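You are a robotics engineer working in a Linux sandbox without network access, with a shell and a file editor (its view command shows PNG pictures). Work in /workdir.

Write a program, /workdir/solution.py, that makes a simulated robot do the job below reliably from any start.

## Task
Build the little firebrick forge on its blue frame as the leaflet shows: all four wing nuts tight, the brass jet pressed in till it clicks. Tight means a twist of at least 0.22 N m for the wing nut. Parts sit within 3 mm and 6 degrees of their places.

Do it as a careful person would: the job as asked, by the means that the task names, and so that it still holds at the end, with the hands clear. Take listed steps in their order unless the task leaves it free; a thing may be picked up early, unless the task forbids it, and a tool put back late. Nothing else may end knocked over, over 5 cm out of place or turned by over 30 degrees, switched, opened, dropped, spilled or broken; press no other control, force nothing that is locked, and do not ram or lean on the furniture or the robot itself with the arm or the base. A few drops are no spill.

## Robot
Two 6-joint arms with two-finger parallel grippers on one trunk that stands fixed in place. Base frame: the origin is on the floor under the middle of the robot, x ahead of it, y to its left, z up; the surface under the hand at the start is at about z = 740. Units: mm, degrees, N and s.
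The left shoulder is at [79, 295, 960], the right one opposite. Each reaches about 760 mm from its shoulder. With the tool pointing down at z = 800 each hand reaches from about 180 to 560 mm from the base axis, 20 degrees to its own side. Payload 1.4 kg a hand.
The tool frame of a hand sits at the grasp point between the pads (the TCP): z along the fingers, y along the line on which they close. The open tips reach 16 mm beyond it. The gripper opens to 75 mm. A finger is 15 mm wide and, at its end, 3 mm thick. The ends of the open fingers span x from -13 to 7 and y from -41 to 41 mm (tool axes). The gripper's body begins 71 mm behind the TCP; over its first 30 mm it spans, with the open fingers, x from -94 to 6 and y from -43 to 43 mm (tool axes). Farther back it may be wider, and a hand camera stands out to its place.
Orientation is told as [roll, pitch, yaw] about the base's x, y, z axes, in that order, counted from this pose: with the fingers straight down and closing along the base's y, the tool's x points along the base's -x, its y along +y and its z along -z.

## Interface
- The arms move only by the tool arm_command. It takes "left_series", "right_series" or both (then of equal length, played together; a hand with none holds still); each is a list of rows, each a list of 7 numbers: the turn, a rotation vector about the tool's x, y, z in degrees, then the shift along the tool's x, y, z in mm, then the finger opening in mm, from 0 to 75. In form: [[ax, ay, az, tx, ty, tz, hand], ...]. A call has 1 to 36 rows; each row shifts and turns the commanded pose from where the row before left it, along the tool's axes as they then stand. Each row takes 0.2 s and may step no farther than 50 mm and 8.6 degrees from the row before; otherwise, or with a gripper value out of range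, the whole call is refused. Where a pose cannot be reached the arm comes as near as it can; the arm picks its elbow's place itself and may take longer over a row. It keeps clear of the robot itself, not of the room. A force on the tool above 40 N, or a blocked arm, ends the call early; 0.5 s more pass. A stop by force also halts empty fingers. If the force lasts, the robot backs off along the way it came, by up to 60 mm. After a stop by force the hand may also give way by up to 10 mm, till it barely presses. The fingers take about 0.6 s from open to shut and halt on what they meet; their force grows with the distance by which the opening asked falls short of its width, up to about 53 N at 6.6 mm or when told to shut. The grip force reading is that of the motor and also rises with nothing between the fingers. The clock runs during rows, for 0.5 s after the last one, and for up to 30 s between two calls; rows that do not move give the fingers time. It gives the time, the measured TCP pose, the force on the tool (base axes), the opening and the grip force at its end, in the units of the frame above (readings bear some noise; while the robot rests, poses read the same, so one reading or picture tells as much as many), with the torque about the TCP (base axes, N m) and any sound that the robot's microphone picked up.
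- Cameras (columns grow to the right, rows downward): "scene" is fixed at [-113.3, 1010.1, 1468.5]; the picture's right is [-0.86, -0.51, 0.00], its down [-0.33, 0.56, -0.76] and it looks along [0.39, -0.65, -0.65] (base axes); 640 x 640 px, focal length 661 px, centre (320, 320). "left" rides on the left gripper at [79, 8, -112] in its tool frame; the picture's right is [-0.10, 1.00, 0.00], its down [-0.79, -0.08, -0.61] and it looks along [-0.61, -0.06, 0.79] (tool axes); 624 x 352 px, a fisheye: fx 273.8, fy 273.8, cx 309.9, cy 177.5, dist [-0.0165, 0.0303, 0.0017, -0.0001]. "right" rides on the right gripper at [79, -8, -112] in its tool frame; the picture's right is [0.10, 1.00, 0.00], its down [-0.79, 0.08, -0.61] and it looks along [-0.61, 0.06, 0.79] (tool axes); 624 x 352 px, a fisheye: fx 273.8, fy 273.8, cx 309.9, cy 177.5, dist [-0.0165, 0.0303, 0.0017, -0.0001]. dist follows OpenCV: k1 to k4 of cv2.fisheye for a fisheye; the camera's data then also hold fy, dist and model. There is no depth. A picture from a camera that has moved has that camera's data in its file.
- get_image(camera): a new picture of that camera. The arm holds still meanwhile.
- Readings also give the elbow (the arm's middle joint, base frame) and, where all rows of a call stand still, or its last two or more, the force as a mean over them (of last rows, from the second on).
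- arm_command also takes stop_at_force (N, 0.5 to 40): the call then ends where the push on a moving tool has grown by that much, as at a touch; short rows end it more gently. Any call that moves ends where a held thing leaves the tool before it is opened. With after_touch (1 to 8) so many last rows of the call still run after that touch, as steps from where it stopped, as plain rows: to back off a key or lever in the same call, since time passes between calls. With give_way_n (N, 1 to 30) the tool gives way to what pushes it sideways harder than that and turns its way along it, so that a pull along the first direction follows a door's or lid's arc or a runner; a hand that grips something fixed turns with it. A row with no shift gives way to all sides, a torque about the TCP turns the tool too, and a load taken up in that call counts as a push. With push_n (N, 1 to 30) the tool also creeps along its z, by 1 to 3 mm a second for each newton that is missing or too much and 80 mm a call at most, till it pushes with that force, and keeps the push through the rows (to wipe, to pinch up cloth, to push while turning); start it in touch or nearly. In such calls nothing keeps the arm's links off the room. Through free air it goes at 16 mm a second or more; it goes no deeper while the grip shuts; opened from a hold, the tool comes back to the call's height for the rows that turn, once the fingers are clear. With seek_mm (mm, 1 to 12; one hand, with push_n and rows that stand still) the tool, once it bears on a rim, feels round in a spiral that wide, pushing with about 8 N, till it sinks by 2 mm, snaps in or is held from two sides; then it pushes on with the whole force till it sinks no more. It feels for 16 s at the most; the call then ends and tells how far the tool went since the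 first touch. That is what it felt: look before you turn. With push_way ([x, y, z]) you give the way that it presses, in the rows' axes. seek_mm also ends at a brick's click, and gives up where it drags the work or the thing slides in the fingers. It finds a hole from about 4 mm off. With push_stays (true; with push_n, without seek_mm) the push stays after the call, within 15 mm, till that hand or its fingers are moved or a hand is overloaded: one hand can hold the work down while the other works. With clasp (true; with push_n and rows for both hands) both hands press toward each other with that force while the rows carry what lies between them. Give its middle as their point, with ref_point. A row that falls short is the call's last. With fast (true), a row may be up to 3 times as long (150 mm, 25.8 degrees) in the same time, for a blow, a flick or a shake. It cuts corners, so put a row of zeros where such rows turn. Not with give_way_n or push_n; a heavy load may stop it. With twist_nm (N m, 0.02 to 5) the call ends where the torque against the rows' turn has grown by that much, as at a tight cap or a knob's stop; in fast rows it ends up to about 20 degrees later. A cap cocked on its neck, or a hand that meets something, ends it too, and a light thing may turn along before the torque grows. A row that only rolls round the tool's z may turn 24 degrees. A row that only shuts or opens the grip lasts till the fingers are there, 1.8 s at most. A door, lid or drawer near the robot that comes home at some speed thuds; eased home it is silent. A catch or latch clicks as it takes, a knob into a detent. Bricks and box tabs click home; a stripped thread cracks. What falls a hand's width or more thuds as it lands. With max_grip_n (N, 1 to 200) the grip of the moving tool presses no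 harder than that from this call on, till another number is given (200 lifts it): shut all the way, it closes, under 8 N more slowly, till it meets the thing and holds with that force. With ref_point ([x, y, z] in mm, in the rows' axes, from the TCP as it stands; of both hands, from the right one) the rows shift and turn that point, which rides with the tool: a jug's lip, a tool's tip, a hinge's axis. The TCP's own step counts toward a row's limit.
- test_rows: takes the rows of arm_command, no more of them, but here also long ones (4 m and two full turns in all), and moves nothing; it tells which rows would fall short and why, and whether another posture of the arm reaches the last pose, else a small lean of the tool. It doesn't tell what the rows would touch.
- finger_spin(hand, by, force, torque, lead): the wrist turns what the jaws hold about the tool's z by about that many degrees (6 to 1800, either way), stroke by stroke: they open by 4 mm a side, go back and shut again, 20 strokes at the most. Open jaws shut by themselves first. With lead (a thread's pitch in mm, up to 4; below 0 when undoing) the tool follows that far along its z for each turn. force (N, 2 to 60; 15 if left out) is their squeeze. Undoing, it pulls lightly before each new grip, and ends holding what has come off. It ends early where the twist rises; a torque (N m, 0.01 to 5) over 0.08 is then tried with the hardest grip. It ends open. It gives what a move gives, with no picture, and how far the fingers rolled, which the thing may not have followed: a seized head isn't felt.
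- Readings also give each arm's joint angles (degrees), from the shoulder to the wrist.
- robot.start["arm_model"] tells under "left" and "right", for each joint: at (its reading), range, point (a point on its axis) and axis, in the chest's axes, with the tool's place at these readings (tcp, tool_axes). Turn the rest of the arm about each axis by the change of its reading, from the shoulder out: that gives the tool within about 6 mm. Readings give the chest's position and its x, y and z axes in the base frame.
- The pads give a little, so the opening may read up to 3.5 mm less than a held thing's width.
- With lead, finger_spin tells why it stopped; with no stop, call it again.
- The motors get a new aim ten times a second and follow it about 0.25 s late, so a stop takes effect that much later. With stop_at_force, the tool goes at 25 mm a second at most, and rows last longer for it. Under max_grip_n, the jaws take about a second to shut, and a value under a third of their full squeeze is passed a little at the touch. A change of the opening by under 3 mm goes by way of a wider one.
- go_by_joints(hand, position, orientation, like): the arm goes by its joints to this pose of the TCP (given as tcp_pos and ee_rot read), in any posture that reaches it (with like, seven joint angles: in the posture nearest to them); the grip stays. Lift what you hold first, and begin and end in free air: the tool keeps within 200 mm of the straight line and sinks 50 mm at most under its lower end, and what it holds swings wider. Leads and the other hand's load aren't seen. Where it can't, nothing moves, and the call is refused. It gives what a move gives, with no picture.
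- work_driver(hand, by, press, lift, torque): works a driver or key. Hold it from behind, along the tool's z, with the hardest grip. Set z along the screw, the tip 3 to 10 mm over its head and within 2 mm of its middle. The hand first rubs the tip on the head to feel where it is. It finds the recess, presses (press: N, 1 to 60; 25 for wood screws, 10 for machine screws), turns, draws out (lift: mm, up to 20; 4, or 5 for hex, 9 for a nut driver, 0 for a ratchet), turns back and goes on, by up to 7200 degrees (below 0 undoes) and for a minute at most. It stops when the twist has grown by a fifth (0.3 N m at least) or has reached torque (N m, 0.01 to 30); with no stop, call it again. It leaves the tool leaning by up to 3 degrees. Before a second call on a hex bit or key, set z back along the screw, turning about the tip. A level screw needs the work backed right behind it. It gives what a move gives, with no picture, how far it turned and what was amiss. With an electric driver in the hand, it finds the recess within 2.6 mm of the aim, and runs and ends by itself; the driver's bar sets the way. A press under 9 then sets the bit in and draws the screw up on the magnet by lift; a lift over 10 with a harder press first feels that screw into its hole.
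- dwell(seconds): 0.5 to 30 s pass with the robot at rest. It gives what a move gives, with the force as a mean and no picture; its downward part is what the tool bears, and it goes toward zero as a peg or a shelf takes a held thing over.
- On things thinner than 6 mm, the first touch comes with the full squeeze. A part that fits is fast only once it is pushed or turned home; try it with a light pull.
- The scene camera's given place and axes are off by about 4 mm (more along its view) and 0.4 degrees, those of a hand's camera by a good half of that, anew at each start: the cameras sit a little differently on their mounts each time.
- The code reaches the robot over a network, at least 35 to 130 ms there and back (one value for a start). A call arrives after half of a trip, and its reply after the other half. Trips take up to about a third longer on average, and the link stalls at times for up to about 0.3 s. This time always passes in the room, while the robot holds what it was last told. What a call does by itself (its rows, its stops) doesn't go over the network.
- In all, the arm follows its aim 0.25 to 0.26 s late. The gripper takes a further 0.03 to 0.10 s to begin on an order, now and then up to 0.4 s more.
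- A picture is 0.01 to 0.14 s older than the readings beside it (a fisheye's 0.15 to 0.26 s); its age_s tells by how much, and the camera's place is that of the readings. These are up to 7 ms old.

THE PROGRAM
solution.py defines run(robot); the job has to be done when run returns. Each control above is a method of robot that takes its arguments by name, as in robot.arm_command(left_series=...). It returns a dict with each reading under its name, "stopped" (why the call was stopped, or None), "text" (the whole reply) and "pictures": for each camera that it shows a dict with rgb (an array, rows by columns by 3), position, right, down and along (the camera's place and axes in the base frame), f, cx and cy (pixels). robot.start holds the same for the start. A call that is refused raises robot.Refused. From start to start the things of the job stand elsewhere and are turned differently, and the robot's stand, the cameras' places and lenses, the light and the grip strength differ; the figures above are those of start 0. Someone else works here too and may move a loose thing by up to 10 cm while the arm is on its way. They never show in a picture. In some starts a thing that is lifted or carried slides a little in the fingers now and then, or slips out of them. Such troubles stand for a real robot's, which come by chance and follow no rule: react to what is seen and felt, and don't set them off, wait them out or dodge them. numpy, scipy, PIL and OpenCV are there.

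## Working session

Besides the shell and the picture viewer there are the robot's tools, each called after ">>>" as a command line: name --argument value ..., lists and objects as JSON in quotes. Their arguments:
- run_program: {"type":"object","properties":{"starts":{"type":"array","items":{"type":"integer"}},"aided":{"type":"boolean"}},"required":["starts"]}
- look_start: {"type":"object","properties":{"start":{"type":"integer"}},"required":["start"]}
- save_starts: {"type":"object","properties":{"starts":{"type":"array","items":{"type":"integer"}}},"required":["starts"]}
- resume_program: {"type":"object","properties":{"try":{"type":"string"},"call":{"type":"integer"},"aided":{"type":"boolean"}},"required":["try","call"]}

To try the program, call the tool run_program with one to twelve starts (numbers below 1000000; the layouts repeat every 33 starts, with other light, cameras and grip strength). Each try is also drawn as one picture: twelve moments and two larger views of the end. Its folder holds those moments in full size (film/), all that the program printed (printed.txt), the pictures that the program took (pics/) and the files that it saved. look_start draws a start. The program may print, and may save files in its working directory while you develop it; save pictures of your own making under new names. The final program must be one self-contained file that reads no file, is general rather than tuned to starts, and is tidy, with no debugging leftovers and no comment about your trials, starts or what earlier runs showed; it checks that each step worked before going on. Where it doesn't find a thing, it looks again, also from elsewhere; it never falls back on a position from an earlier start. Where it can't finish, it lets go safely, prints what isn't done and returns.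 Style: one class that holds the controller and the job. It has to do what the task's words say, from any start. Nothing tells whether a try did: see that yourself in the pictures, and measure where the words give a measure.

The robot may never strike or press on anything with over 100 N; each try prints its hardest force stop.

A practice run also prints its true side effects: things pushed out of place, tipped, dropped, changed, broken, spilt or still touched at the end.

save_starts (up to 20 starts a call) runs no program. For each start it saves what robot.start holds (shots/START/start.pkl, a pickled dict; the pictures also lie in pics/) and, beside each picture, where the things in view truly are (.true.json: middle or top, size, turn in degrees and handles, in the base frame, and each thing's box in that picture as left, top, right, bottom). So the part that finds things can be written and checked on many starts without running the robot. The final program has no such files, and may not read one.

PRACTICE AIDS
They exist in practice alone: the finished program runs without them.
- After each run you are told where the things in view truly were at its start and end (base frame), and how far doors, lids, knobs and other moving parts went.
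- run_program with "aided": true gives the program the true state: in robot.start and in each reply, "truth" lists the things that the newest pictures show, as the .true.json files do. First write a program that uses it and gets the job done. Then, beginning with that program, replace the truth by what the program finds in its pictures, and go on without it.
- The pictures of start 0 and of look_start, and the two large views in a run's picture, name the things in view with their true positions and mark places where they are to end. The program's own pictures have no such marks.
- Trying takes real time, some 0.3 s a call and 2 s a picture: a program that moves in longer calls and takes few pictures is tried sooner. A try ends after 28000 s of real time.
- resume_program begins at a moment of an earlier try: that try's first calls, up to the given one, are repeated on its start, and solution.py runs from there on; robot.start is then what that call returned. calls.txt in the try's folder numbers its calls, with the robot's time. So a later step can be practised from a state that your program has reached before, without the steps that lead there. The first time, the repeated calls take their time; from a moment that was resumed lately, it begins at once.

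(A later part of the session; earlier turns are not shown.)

View /workdir/tmp/m2.png

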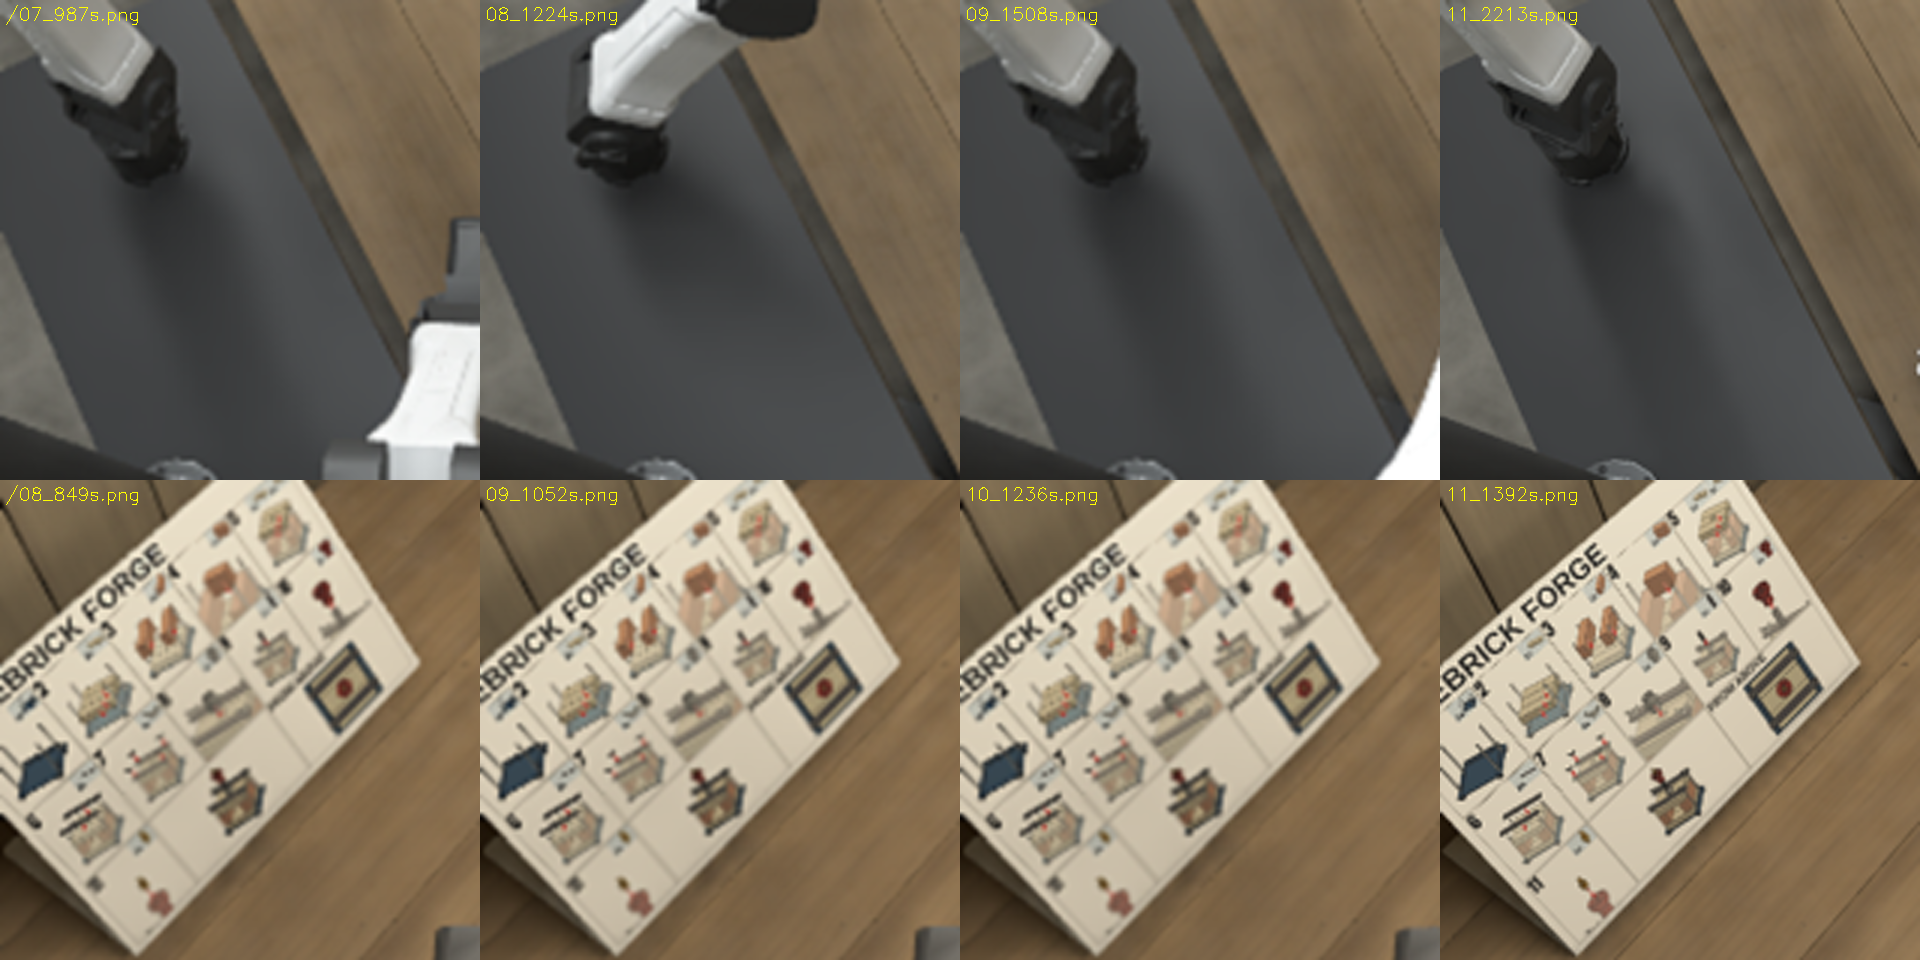

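View /workdir/tmp/m.png

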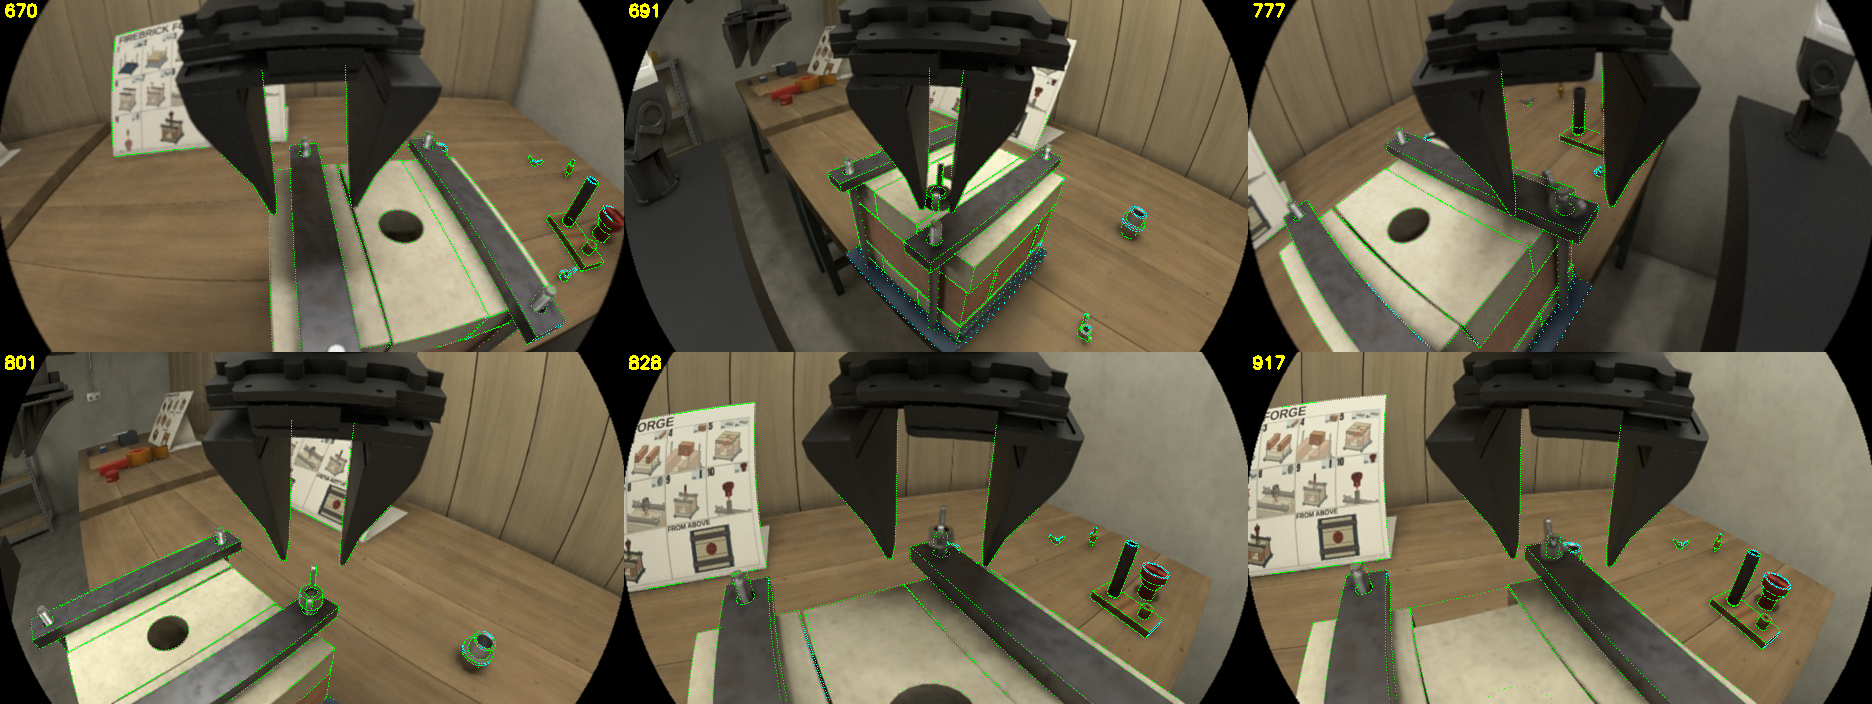

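```bash
cd /workdir; wc -l src/*; ls dev runs | head -120
```

```text
   219 src/a_geom.py
   166 src/b_shapes.py
   167 src/c_parts.py
   205 src/d_pictures.py
   274 src/e_filter.py
   226 src/f_find.py
   297 src/g_move.py
   109 src/h_plan.py
   223 src/i_handle.py
   421 src/j_job.py
  2307 total
dev:
__pycache__
ed.py
ex.py
ex2.py
fake.py
free.py
harness.py
hist.py
kin.py
lg.sh
lib.py
mk.py
ov.py
pfit.py
plot.py
refit.py
shapefit.py
sim.py
sims.sh
survey_rec.py
trk.py
view.py
vis0.py
x_a.py
x_b.py
x_fine.py
x_fric.py
x_full.py
x_lim.py
x_ramp.py
x_tw.py

runs:
003_start0
004_start0
004_start11
004_start25
005_start25
006_start25
007_start25
008_start25
009_start25
010_start25
011_start0
011_start1
011_start10
011_start11
011_start2
011_start21
011_start24
011_start3
011_start4
011_start6
012_start0
013_start10
013_start24
014_start13
014_start4
015_start4
016_start18
016_start2
016_start4
016_start9
017_start2
017_start4
017_start9
018_start4
019_start2
019_start4
019_start9
020_start9
021_start9
022_start2
022_start4
022_start9
023_start2
023_start4
023_start9
024_start9
025_start9
026_start9
027_start9
028_start9
029_start9
030_start9
031_start9
032_start9
033_start9
034_start9
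035_start9
036_start9
037_start9
038_start9
039_start42
039_start44
039_start45
039_start51
039_start52
039_start55
```

```bash
cd /workdir; cat src/j_job.py
```

```text
    # ------------------------------------------------------------ the job

    def cramped(self, site):
        """The parts that would be hard to get at once the forge stands at this site."""
        return [thing for thing in self.loose()
                if norm(self.where(thing)[:2, 3] - site[:2, 3]) < 270
                and all(self.pickups(arm, thing, but=self.things, more=[(FORGE, site)])[0].max()
                        == -np.inf for arm in self.arms)]

    def prepare_site(self):
        """Clears a site that both hands reach, and takes the frame there."""
        self.empty_hands()
        sweep, in_the_way = self.choose_site()
        self.trace('SITE', sweep[-1][:2, 3], heading(sweep[-1]), [t.kind for t in in_the_way])
        off, spin = self.misfit(self.frame, sweep[-1])
        if norm(off) > 15 or abs(spin[2]) > 12:
            waiting = sorted({*in_the_way, *self.cramped(sweep[-1])},
                             key=lambda thing: (-SHAPES[thing.kind].high[2], thing.slots[0]))
            for _ in range(2):
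                waiting = [thing for thing in waiting if not self.park(thing, sweep=sweep[::3])]
            if not set(waiting) & set(in_the_way):
                self.move_frame(sweep[-1])
        for thing in self.cramped(self.where(self.frame)):
            self.park(thing)
        self.places = places(1 if self.where(self.frame)[0, 1] > 0 else -1)

    def move_frame(self, site):
        """Carries the frame to the site by two opposite studs."""
        tools, rise = self.stud_holds(site), shift(z=HOLDS['stud'].rise)
        self.checkpoint('frame')
        for arm, go in zip(self.arms, (self.reach, lambda arm, goal: self.travel({arm: goal}))):
            arm.grip = arm.opening = 36
            go(arm, rise @ self.where(self.frame) @ tools[arm])
            if not self.observe(arm, self.frame, NUDGE):
                self.frame.misses += 2
                raise Setback('the frame is not where it was')
        self.carry(tools, self.where(self.frame), 0)
        for arm in self.arms:
            self.settle(arm, self.where(self.frame) @ tools[arm], 1.5, height=3, twist=3)
            arm.grip = 0
        self.play({arm: [arm.q + arm.lag] for arm in self.arms})
        self.trace('  grip', [arm.opening for arm in self.arms])
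        start = self.where(self.frame)
        for goal, up, share in ((start, 14, .5), (site, 14, .5), (site, -2, .4), (site, 0, 0)):
            if min(arm.opening for arm in self.arms) < 4:
                break
            self.carry(tools, shift(z=up) @ goal, share)
        holder = max(self.arms, key=lambda arm: arm.opening)
        end = holder.tool @ inverse(tools[holder])
        self.put(self.frame, shift(*end[:2, 3], TABLE_Z) @ turn('z', heading(end)), 3 * SHOVE)
        for arm in self.arms:
            arm.grip, arm.burden = 36, 0.
        self.play({arm: [arm.q] * 3 for arm in self.arms})
        self.play({arm: self.straight_rows(arm, rise @ arm.tool) for arm in self.arms})
        if not all([self.observe(arm, self.frame, NUDGE) for arm in self.arms]):
            self.frame.misses += 2
        self.trace('  frame off', *self.misfit(self.frame, site))
        if self.frame.misses > 1 or norm(self.misfit(self.frame, site)[0]) > 20:
            raise Setback('the frame did not get to its place')

    def carry(self, tools, pose, share):
        """Moves both hands to their holds on the frame at this pose, bearing a share of it."""
        count = max(len(line(arm.tool, pose @ tools[arm], 12.)) for arm in self.arms) + 3
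        for arm in self.arms:
            arm.burden = share * SHAPES['frame'].weight
        self.play({arm: self.straight_rows(arm, pose @ tools[arm], 30., count) for arm in self.arms})
        self.trace('  carry', *[(arm.tool - pose @ tools[arm])[:3, 3] for arm in self.arms], [arm.opening for arm in self.arms])

    def support(self, kind):
        """The thing that a part of this kind is built onto."""
        return self.of_kind(RESTS_ON.get(kind, 'frame'))[0]

    def target(self, place, offset=(0, 0, 0)):
        """Where the part of a place is to be set down, shifted in the frame's axes."""
        beside = [self.stray(brick)[1] for brick in self.layer(place)[-1:] if place.gap]
        pose = self.where(self.frame) @ shift(*offset) @ shift(y=place.gap + sum(beside)) @ place.pose
        if place.kind in RESTS_ON:
            below = self.support(place.kind)
            pose[:3, 3] = apply(self.where(below), SHAPES[below.kind].high * EZ) - place.depth * EZ
        return pose

    def stray(self, part):
        """How far a built part is off its place, in the frame's axes."""
        return (inverse(self.where(self.frame)) @ self.where(part) - self.built[part].pose)[:3, 3]

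    def layer(self, place):
        return [part for part in self.built if self.built[part].pose[2, 3] == place.pose[2, 3]]

    def jog(self, kind):
        """Allows for the loose parts under a burner part having been jogged."""
        while kind in RESTS_ON:
            below, kind = self.support(kind), RESTS_ON[kind]
            below.doubt = NUDGE.copy() if kind == 'bored' else WOBBLE.copy()

    def peck(self, arm, place, aim, heights, force):
        """Lowers the held part at an aim in the frame's axes, and tells how far off it ends."""
        self.jog(place.kind)
        self.sink(arm, self.where(self.frame) @ aim, heights, force)
        off, spin = self.misfit(arm.held, self.target(place))
        self.trace('  peck', heights[-1], (inverse(place.pose) @ aim)[:2, 3], '->', off, spin, self.strain(arm), 'ray', unit((self.where(arm.held) - self.views[-1].camera)[:3, 3]) @ self.target(place)[:3, :3])
        return off, spin

    def seat(self, arm, place):
        """Lowers the held part onto its place, aiming anew for as long as it lands beside it."""
        middle = inverse(self.where(self.frame)) @ self.target(place)
        trim, yaw, half = np.zeros(2), 0., SHAPES[place.kind].high[0]
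        slack = np.array([1.2 + bool(place.depth), 2.5 if abs(place.gap) > 5 else 1.2])
        if place.kind not in BRICKS:
            slack[:] = 4.5
        for attempt in range(36):
            probe = bool(place.depth) * .3 * attempt ** .5 * turn('z', 137.5 * attempt)[:2, 0]
            aim = middle @ shift(*(trim + probe)) @ turn('z', yaw)
            off, spin = self.peck(arm, place, aim, [place.depth + 6, place.depth - 3], 1.5)
            trim = np.clip(trim - .6 * (off[:2] - probe), -6, 6)
            yaw = np.clip(yaw - .6 * spin[2], -2, 2)
            if 1.5 < off[2] < place.depth - 2 and norm(off[:2]) < 4.5:
                off, spin = self.peck(arm, place, aim, [-2], 3)
            if (off[2] + half * abs(spin[1]) * DEG < min(.6 * place.depth or 4.5, 4.5)
                    and all(np.abs(off[:2]) < slack + attempt / 12)
                    and abs(spin[2]) * DEG * half < slack[0] + attempt / 12):
                return
        raise Setback(f'the {place.kind} does not go into its place')

    def click_in(self, arm, place):
        """Presses the jet in till it snaps, gripping it higher in case the fingers are in the way."""
        jet = arm.held
        for force in (5, 7, 10, 13):
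            if force > 5 and not self.clicked:
                self.relax(arm)
                self.attach(jet, self.support('jet'))
                self.grip(arm, 28)
                self.glide(arm, shift(z=3) @ arm.tool)
                self.grip(arm, 0)
                self.attach(jet, arm)
            if not self.clicked:
                self.peck(arm, place, inverse(self.where(self.frame)) @ self.target(place), [-1], force)
        if not self.clicked:
            raise Setback('the jet does not click')

    def fit(self, place):
        """Fetches the part for a place and puts it there."""
        way = course(*place.entry @ self.where(self.frame)[:3, :3].T)
        arm = self.fetch(place.kind, self.target(place), way)
        part, self.clicked = arm.held, False
        self.jog(place.kind)
        self.bring(arm, self.target(place), way)
        self.checkpoint('held ' + place.kind)
        for corner in place.entry[::-1] if len(place.entry) > 1 else ():
            self.hover(arm, self.target(place, corner), 0, 2.5, 4)
        self.seat(arm, place)
        if place.kind == 'jet':
            self.click_in(arm, place)
        self.release(arm, self.support(place.kind))
        self.jog(place.kind)
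        for brick in self.layer(place) if place.kind in BRICKS else ():
            brick.doubt += NUDGE
        self.observe(arm)
        off, spin = self.misfit(part, self.target(place))
        self.trace('PUT', place.kind, off, spin, part.fit and part.fit.met)
        if abs(off[2]) > 4.5 or norm(spin[:2]) > 8:
            raise Setback(f'the {place.kind} did not stay in its place')
        self.level(part, self.target(place)[2, 3])
        self.built[part] = place

    def push(self, brick, axis):
        """Pushes a brick home along an axis of the frame with the back of a finger, if it can."""
        hold, half = HOLDS['push'], SHAPES[brick.kind].high[axis]
        sign, length = -np.sign(self.stray(brick)[axis]), abs(self.stray(brick)[axis])
        inward = sign * self.where(self.frame)[:3, axis]
        row = sorted(self.layer(self.built[brick]), key=lambda other: sign * other.pose[1, 3])
        row = row[row.index(brick):] if axis else [brick]
        way = course(-(length + 7) * inward, -(length + 7) * inward + hold.rise * EZ)
        end = (shift(*(length - half - 5) * inward) @ self.where(brick)
               @ turn('z', 90 - 90 * axis) @ hold.headings)
        plans = []
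        for arm in self.arms:
            merit, tools = self.options(arm, 'push', end, way, 0, row)
            merit += 2 * hold.merits - norm((arm.tool - end[0])[:3, 3]) / 100
            plans.append((merit.max(), arm, tools[merit.argmax()]))
        merit, arm, tool = max(plans, key=lambda plan: plan[0])
        self.trace('PUSH', brick.kind, axis, sign * length, arm.hand, merit, 'tilt %.0f' % (180 - lean(tool)), self.posture(arm, tool)[0])
        if merit == -np.inf:
            return False
        start, arm.grip, arm.opening = shift(*-(length + 7) * inward) @ tool, 0, 0
        self.reach(arm, way[-1] @ tool)
        self.observe(arm)
        self.glide(arm, start)
        self.settle(arm, start, 2, height=1.5, twist=1)
        self.shove(arm, row, axis, sign, shift(*5 * inward) @ start)
        self.glide(arm, shift(*-7 * inward) @ arm.tool, 6.)
        self.lift(arm, hold.rise)
        self.observe(arm, brick, NUDGE)
        self.trace('  row', *[self.stray(brick)[:2] for brick in row])
        return True

    def shove(self, arm, row, axis, sign, goal):
        """Edges the finger on, in steps that shrink as the row's first brick nears its place."""
        axes, half = self.where(self.frame)[:3, :3], SHAPES[row[0].kind].high[axis]
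        inward, height, force = sign * axes[:, axis], goal[2, 3], 0.
        here, there = self.posture(arm, np.array([goal, shift(*10 * inward) @ goal]))[0]
        lead = .9 * np.clip(there - here, -FRICTION, FRICTION)
        for _ in range(18):
            order = (self.order(arm, self.posture(arm, goal)[0]) + lead
                     + self.thrust(arm, goal[:3, 3], force * inward))
            self.play({arm: np.linspace(arm.q + arm.lag, order, 4)[1:]})
            front = sign * apply(inverse(self.where(self.frame)), arm.tool[:3, 3])[axis] + 4.3
            moving = 0
            for brick in row:
                driven = front + half - sign * brick.pose[axis, 3]
                brick.pose = shift(*sign * max(driven, 0) * np.eye(3)[axis]) @ brick.pose
                brick.doubt += NUDGE * (driven > -4)
                moving += driven > -2 and sign * self.stray(brick)[axis] < -3
                front = sign * brick.pose[axis, 3] + half - .5
            self.observe(arm)
            miss = -self.stray(row[0])
            self.trace('  pushed', (arm.tool - goal)[:3, 3] @ axes, '%.1f' % (arm.tool[2, 3] - height), *[self.stray(brick)[:2] for brick in row], wrap(heading(row[0].pose), 180))
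            if sign * miss[axis] < .6 or norm((goal - arm.tool)[:3, 3]) > 20:
                return
            step = np.r_[np.clip(.4 * miss[:2], -.8, .8), .5 * (height - arm.tool[2, 3])]
            step[axis] = sign * np.clip(.6 * sign * miss[axis] - 1.5 * (not force), .8 * bool(force), 4.5)
            goal, force = shift(*axes @ step) @ goal, max(moving, force, 1)

    def tidy(self, place):
        """Pushes the bricks of a layer home, and takes up again those that are still far off."""
        axes = {'flat': (1,) if place.depth else (0, 1), 'bored': (0, 1)}.get(place.kind, ())
        for limit in np.arange(1.4, 2.3, .15):
            faults = sorted(((abs(self.stray(brick)[axis]), brick, axis) for axis in axes
                             for brick in self.layer(place)), key=lambda fault: -fault[0])
            if not any(self.push(brick, axis) for size, brick, axis in faults if size > limit):
                break
        for brick in self.layer(place):
            if norm(self.stray(brick)[:2]) > min(2 + self.whim / 5, 2.7) and any(
                    self.pickups(arm, brick)[0].max() > -np.inf for arm in self.arms):
                self.built.pop(brick).done = False
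                raise Setback(f'a {brick.kind} brick has to be set again')

    def wing_stroke(self, nut):
        """The hand that turns a nut best, and its poses through a stroke, in the frame's axes."""
        hold, plans = HOLDS['wings'], []
        tools = (shift(*self.built[nut].pose[:2, 3], BAR_TOP) @ hold.headings)[:, None] @ hold.poses
        poses = self.where(self.frame) @ tools.reshape(-1, 4, 4)
        for arm in self.arms:
            low, high = (self.merits(arm, poses, way, hold.width, self.obstacles(arm, [nut], False),
                                     leeway=3).reshape(len(tools), -1)
                         for way in (course(4 * EZ), hold.way))
            for count in (21, 17, 13):
                spans = (np.arange(len(tools))[:, None] - np.arange(count)) % len(tools)
                merit = low[spans].min(1) + .1 * high[spans[:, count // 2]] + hold.merits + count
                first, tilt = np.unravel_index(merit.argmax(), merit.shape)
                plans.append((merit.max(), arm, tools[spans[first], tilt]))
        merit, arm, stroke = max(plans, key=lambda plan: plan[0])
        self.trace('TURN', arm.hand, merit, len(stroke), 'tilt %.0f' % (180 - lean(stroke[0])), *self.posture(arm, self.where(self.frame) @ stroke[[0, -1]])[0])
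        if merit == -np.inf:
            raise Setback('no room to turn the nut')
        return arm, stroke

    def swing(self, arm, poses, force=0., **options):
        """Turns the hand through poses in the frame's axes, pressing down with that force."""
        poses = self.where(self.frame) @ np.concatenate([poses[:1], poses])
        path = self.posture(arm, poses)[0]
        tip = apply(poses[0], FINGERTIP)
        orders = [self.order(arm, q) + joint_torques(arm.base, q, tip, -force * EZ) / STIFFNESS
                  for q in path] + .8 * np.clip(3 * np.gradient(path, axis=0), -FRICTION, FRICTION)
        return self.play({arm: eased(orders, 50, swing=24 if 'fast' in options else 8.2)}, **options)

    def twist(self, arm):
        """The tightening torque about the upright, told by how far the last joint gives."""
        return self.strain(arm)[5] * STIFFNESS[5] / arm.tool[2, 2]

    def screw_down(self, nut):
        """Runs a wing nut down its stud, stroke by stroke, and tightens it."""
        hold, (arm, stroke) = HOLDS['wings'], self.wing_stroke(nut)
        middle = at = len(stroke) // 2
        arm.grip = arm.opening = hold.width
        self.reach(arm, shift(z=hold.rise) @ self.where(self.frame) @ stroke[at])
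        self.observe(arm)
        self.glide(arm, self.where(self.frame) @ stroke[at])
        for count in range(26):
            self.swing(arm, stroke[at::-1], fast=True)
            self.anchor(arm)
            self.grip(arm, 0, max_grip_n=20)
            self.swing(arm, stroke, 3 + self.whim, twist_nm=.3)
            at = int(np.argmax((self.where(self.frame) @ stroke)[:, :3, 1] @ arm.tool[:3, 1]))
            self.trace('  stroke', count, at, arm.opening, self.strain(arm), self.twist(arm), apply(inverse(self.where(self.frame) @ stroke[at]) @ arm.tool, FINGERTIP) - FINGERTIP)
            while at + 1 < len(stroke) and self.twist(arm) < TIGHT:
                self.swing(arm, stroke[at:at + 2], 1, max_grip_n=200)
                at += 1
                self.trace('  tighten', at, arm.opening, self.strain(arm), self.twist(arm), self.reply[arm.hand + '_torque'][2])
            twist, gripped = self.twist(arm), arm.opening > 10
            if twist > TIGHT / 2:
                self.relax(arm)
            self.grip(arm, hold.width, max_grip_n=200)
            if twist >= TIGHT or not gripped:
                break
        self.sight_nut(arm, nut)
        self.swing(arm, stroke[np.linspace(at, middle, abs(at - middle) + 1).round().astype(int)])
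        self.lift(arm, hold.rise)
        if not gripped:
            self.built.pop(nut)
            nut.misses = 9
        if twist < TIGHT or not gripped or nut.pose[2, 3] > BAR_TOP + 3.5:
            raise Setback('the nut is not tight')

    def sight_nut(self, arm, nut):
        """Sees how far down its stud a nut has got, and how its wings stand."""
        self.things.remove(nut)
        self.observe(arm)
        self.things.append(nut)
        poses = (shift(*self.built[nut].pose[:2, 3], BAR_TOP + np.array([[0], [3], [6]]))
                 @ turn('z', np.arange(0, 180, 22.5))).reshape(-1, 4, 4)
        self.put(nut, poses[0], PICTURE_NOISE, self.frame)
        fit = self.best_fit(self.views[-1], nut, poses, spread(.4, 1, .5, 10), .55, self.remember())
        self.trace('  nut', nut.pose[:3, 3], fit and fit.met)

    def build(self, place):
        if place not in self.built.values():
            self.fit(place)
        part = next(part for part in self.built if self.built[part] is place)
        if place.kind in BRICKS and place not in self.places[:2]:
            self.tidy(place)
        if place.kind == 'nut':
            self.checkpoint('screw')
            self.screw_down(part)
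        place.done = True
        self.trace('DONE', place.kind, self.stray(part))

    def find_lost(self):
        """Looks after the things that were missed in the pictures, and searches for those gone."""
        for thing in list(self.things):
            if thing.misses > 1 and thing not in self.built and thing.kind != 'leaflet':
                form = SHAPES[thing.kind]
                self.last_seen = apply(self.where(thing), form.centre)
                self.trace('LOST', thing.kind, thing.misses, self.last_seen)
                if thing.misses < 9:
                    thing.doubt += SHOVE
                    self.look_at(self.last_seen + form.high[2] / 2 * EZ, form.radius / 2)
                if thing.misses < 9 and thing.fit and thing.fit.good or thing is self.frame and self.built:
                    thing.misses = 0
                else:
                    self.things.remove(thing)
        for kind in SHAPES:
            if kind != 'rest':
                self.search(kind, self.last_seen)
        self.frame = self.of_kind('frame')[0]

    def back_off(self):
        """Takes both hands into free air after a setback."""
        for arm in self.arms:
            arm.burden, arm.aim = 0., forward(arm.base, arm.q)
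            self.anchor(arm)
            if not arm.held:
                self.grip(arm, arm.opening + 10 * (arm.grip < arm.opening - 3), max_grip_n=200)
            load = arm.held and (SHAPES[arm.held.kind], arm.held.pose)
            if self.clearance(arm, arm.tool[None], arm.opening, self.obstacles(arm), load)[0] < 12:
                self.lift(arm, 35)
            try:
                self.check_grip(arm)
            except Setback:
                pass
            self.observe(arm, arm.held, SLIP)

    def next_step(self):
        """The name of the first step that is still to do, and the step; or None."""
        if not self.surveyed:
            return 'finding the parts', self.survey
        if not self.places:
            return 'setting the frame up', self.prepare_site
        for number, place in enumerate(self.places, 1):
            if not place.done:
                return f'part {number}, {place.kind}', lambda: self.build(place)
        if not self.reviewed:
            return 'the last check', self.review
        return None

    def review(self):
        """Looks the forge over, and pushes the loose brick under the burner home if need be."""
        bored = self.support('nozzle')
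        for side in (1, -1):
            self.jog('jet')
            self.look_at(apply(self.where(bored), np.array([50. * side, 0, 34])), 20)
        for limit in (1.4, 1.8, 2.2):
            if abs(self.stray(bored)[0]) > limit:
                self.push(bored, 0)
        self.reviewed = True

    def work(self):
        """Does one step after another, each up to eight times."""
        setbacks = {}
        while self.next_step():
            name, step = self.next_step()
            self.checkpoint(name)
            self.whim = setbacks.get(name, 0)
            try:
                if self.whim and self.whim % 2 == 0:
                    self.empty_hands()
                if self.surveyed:
                    self.find_lost()
                step()
            except (Setback, self.robot.Refused) as trouble:
                print(f'{name}: {trouble}')
                self.trace('SETBACK', name, trouble)
                setbacks[name] = self.whim + 1
                self.back_off()
                if setbacks[name] == 8:
                    return

    def finish(self):
        """Puts down what is held, takes the hands clear and tells what is not done."""
        for arm in self.arms:
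            try:
                self.empty_hands()
                self.travel({arm: self.home(arm)})
            except (Setback, self.robot.Refused) as trouble:
                print(f'clearing the {arm.hand} hand: {trouble}')
        for part in self.built:
            self.trace('END', part.kind, self.stray(part), lean(self.where(part)), part.misses)
            if norm(self.stray(part)[:2]) > 3:
                print(f'Not done: a {part.kind} sits {norm(self.stray(part)[:2]):.1f} mm off its place.')
        print(f'Not done: {self.next_step()[0]}, and all after it.' if self.next_step()
              else 'All parts are in.')
```

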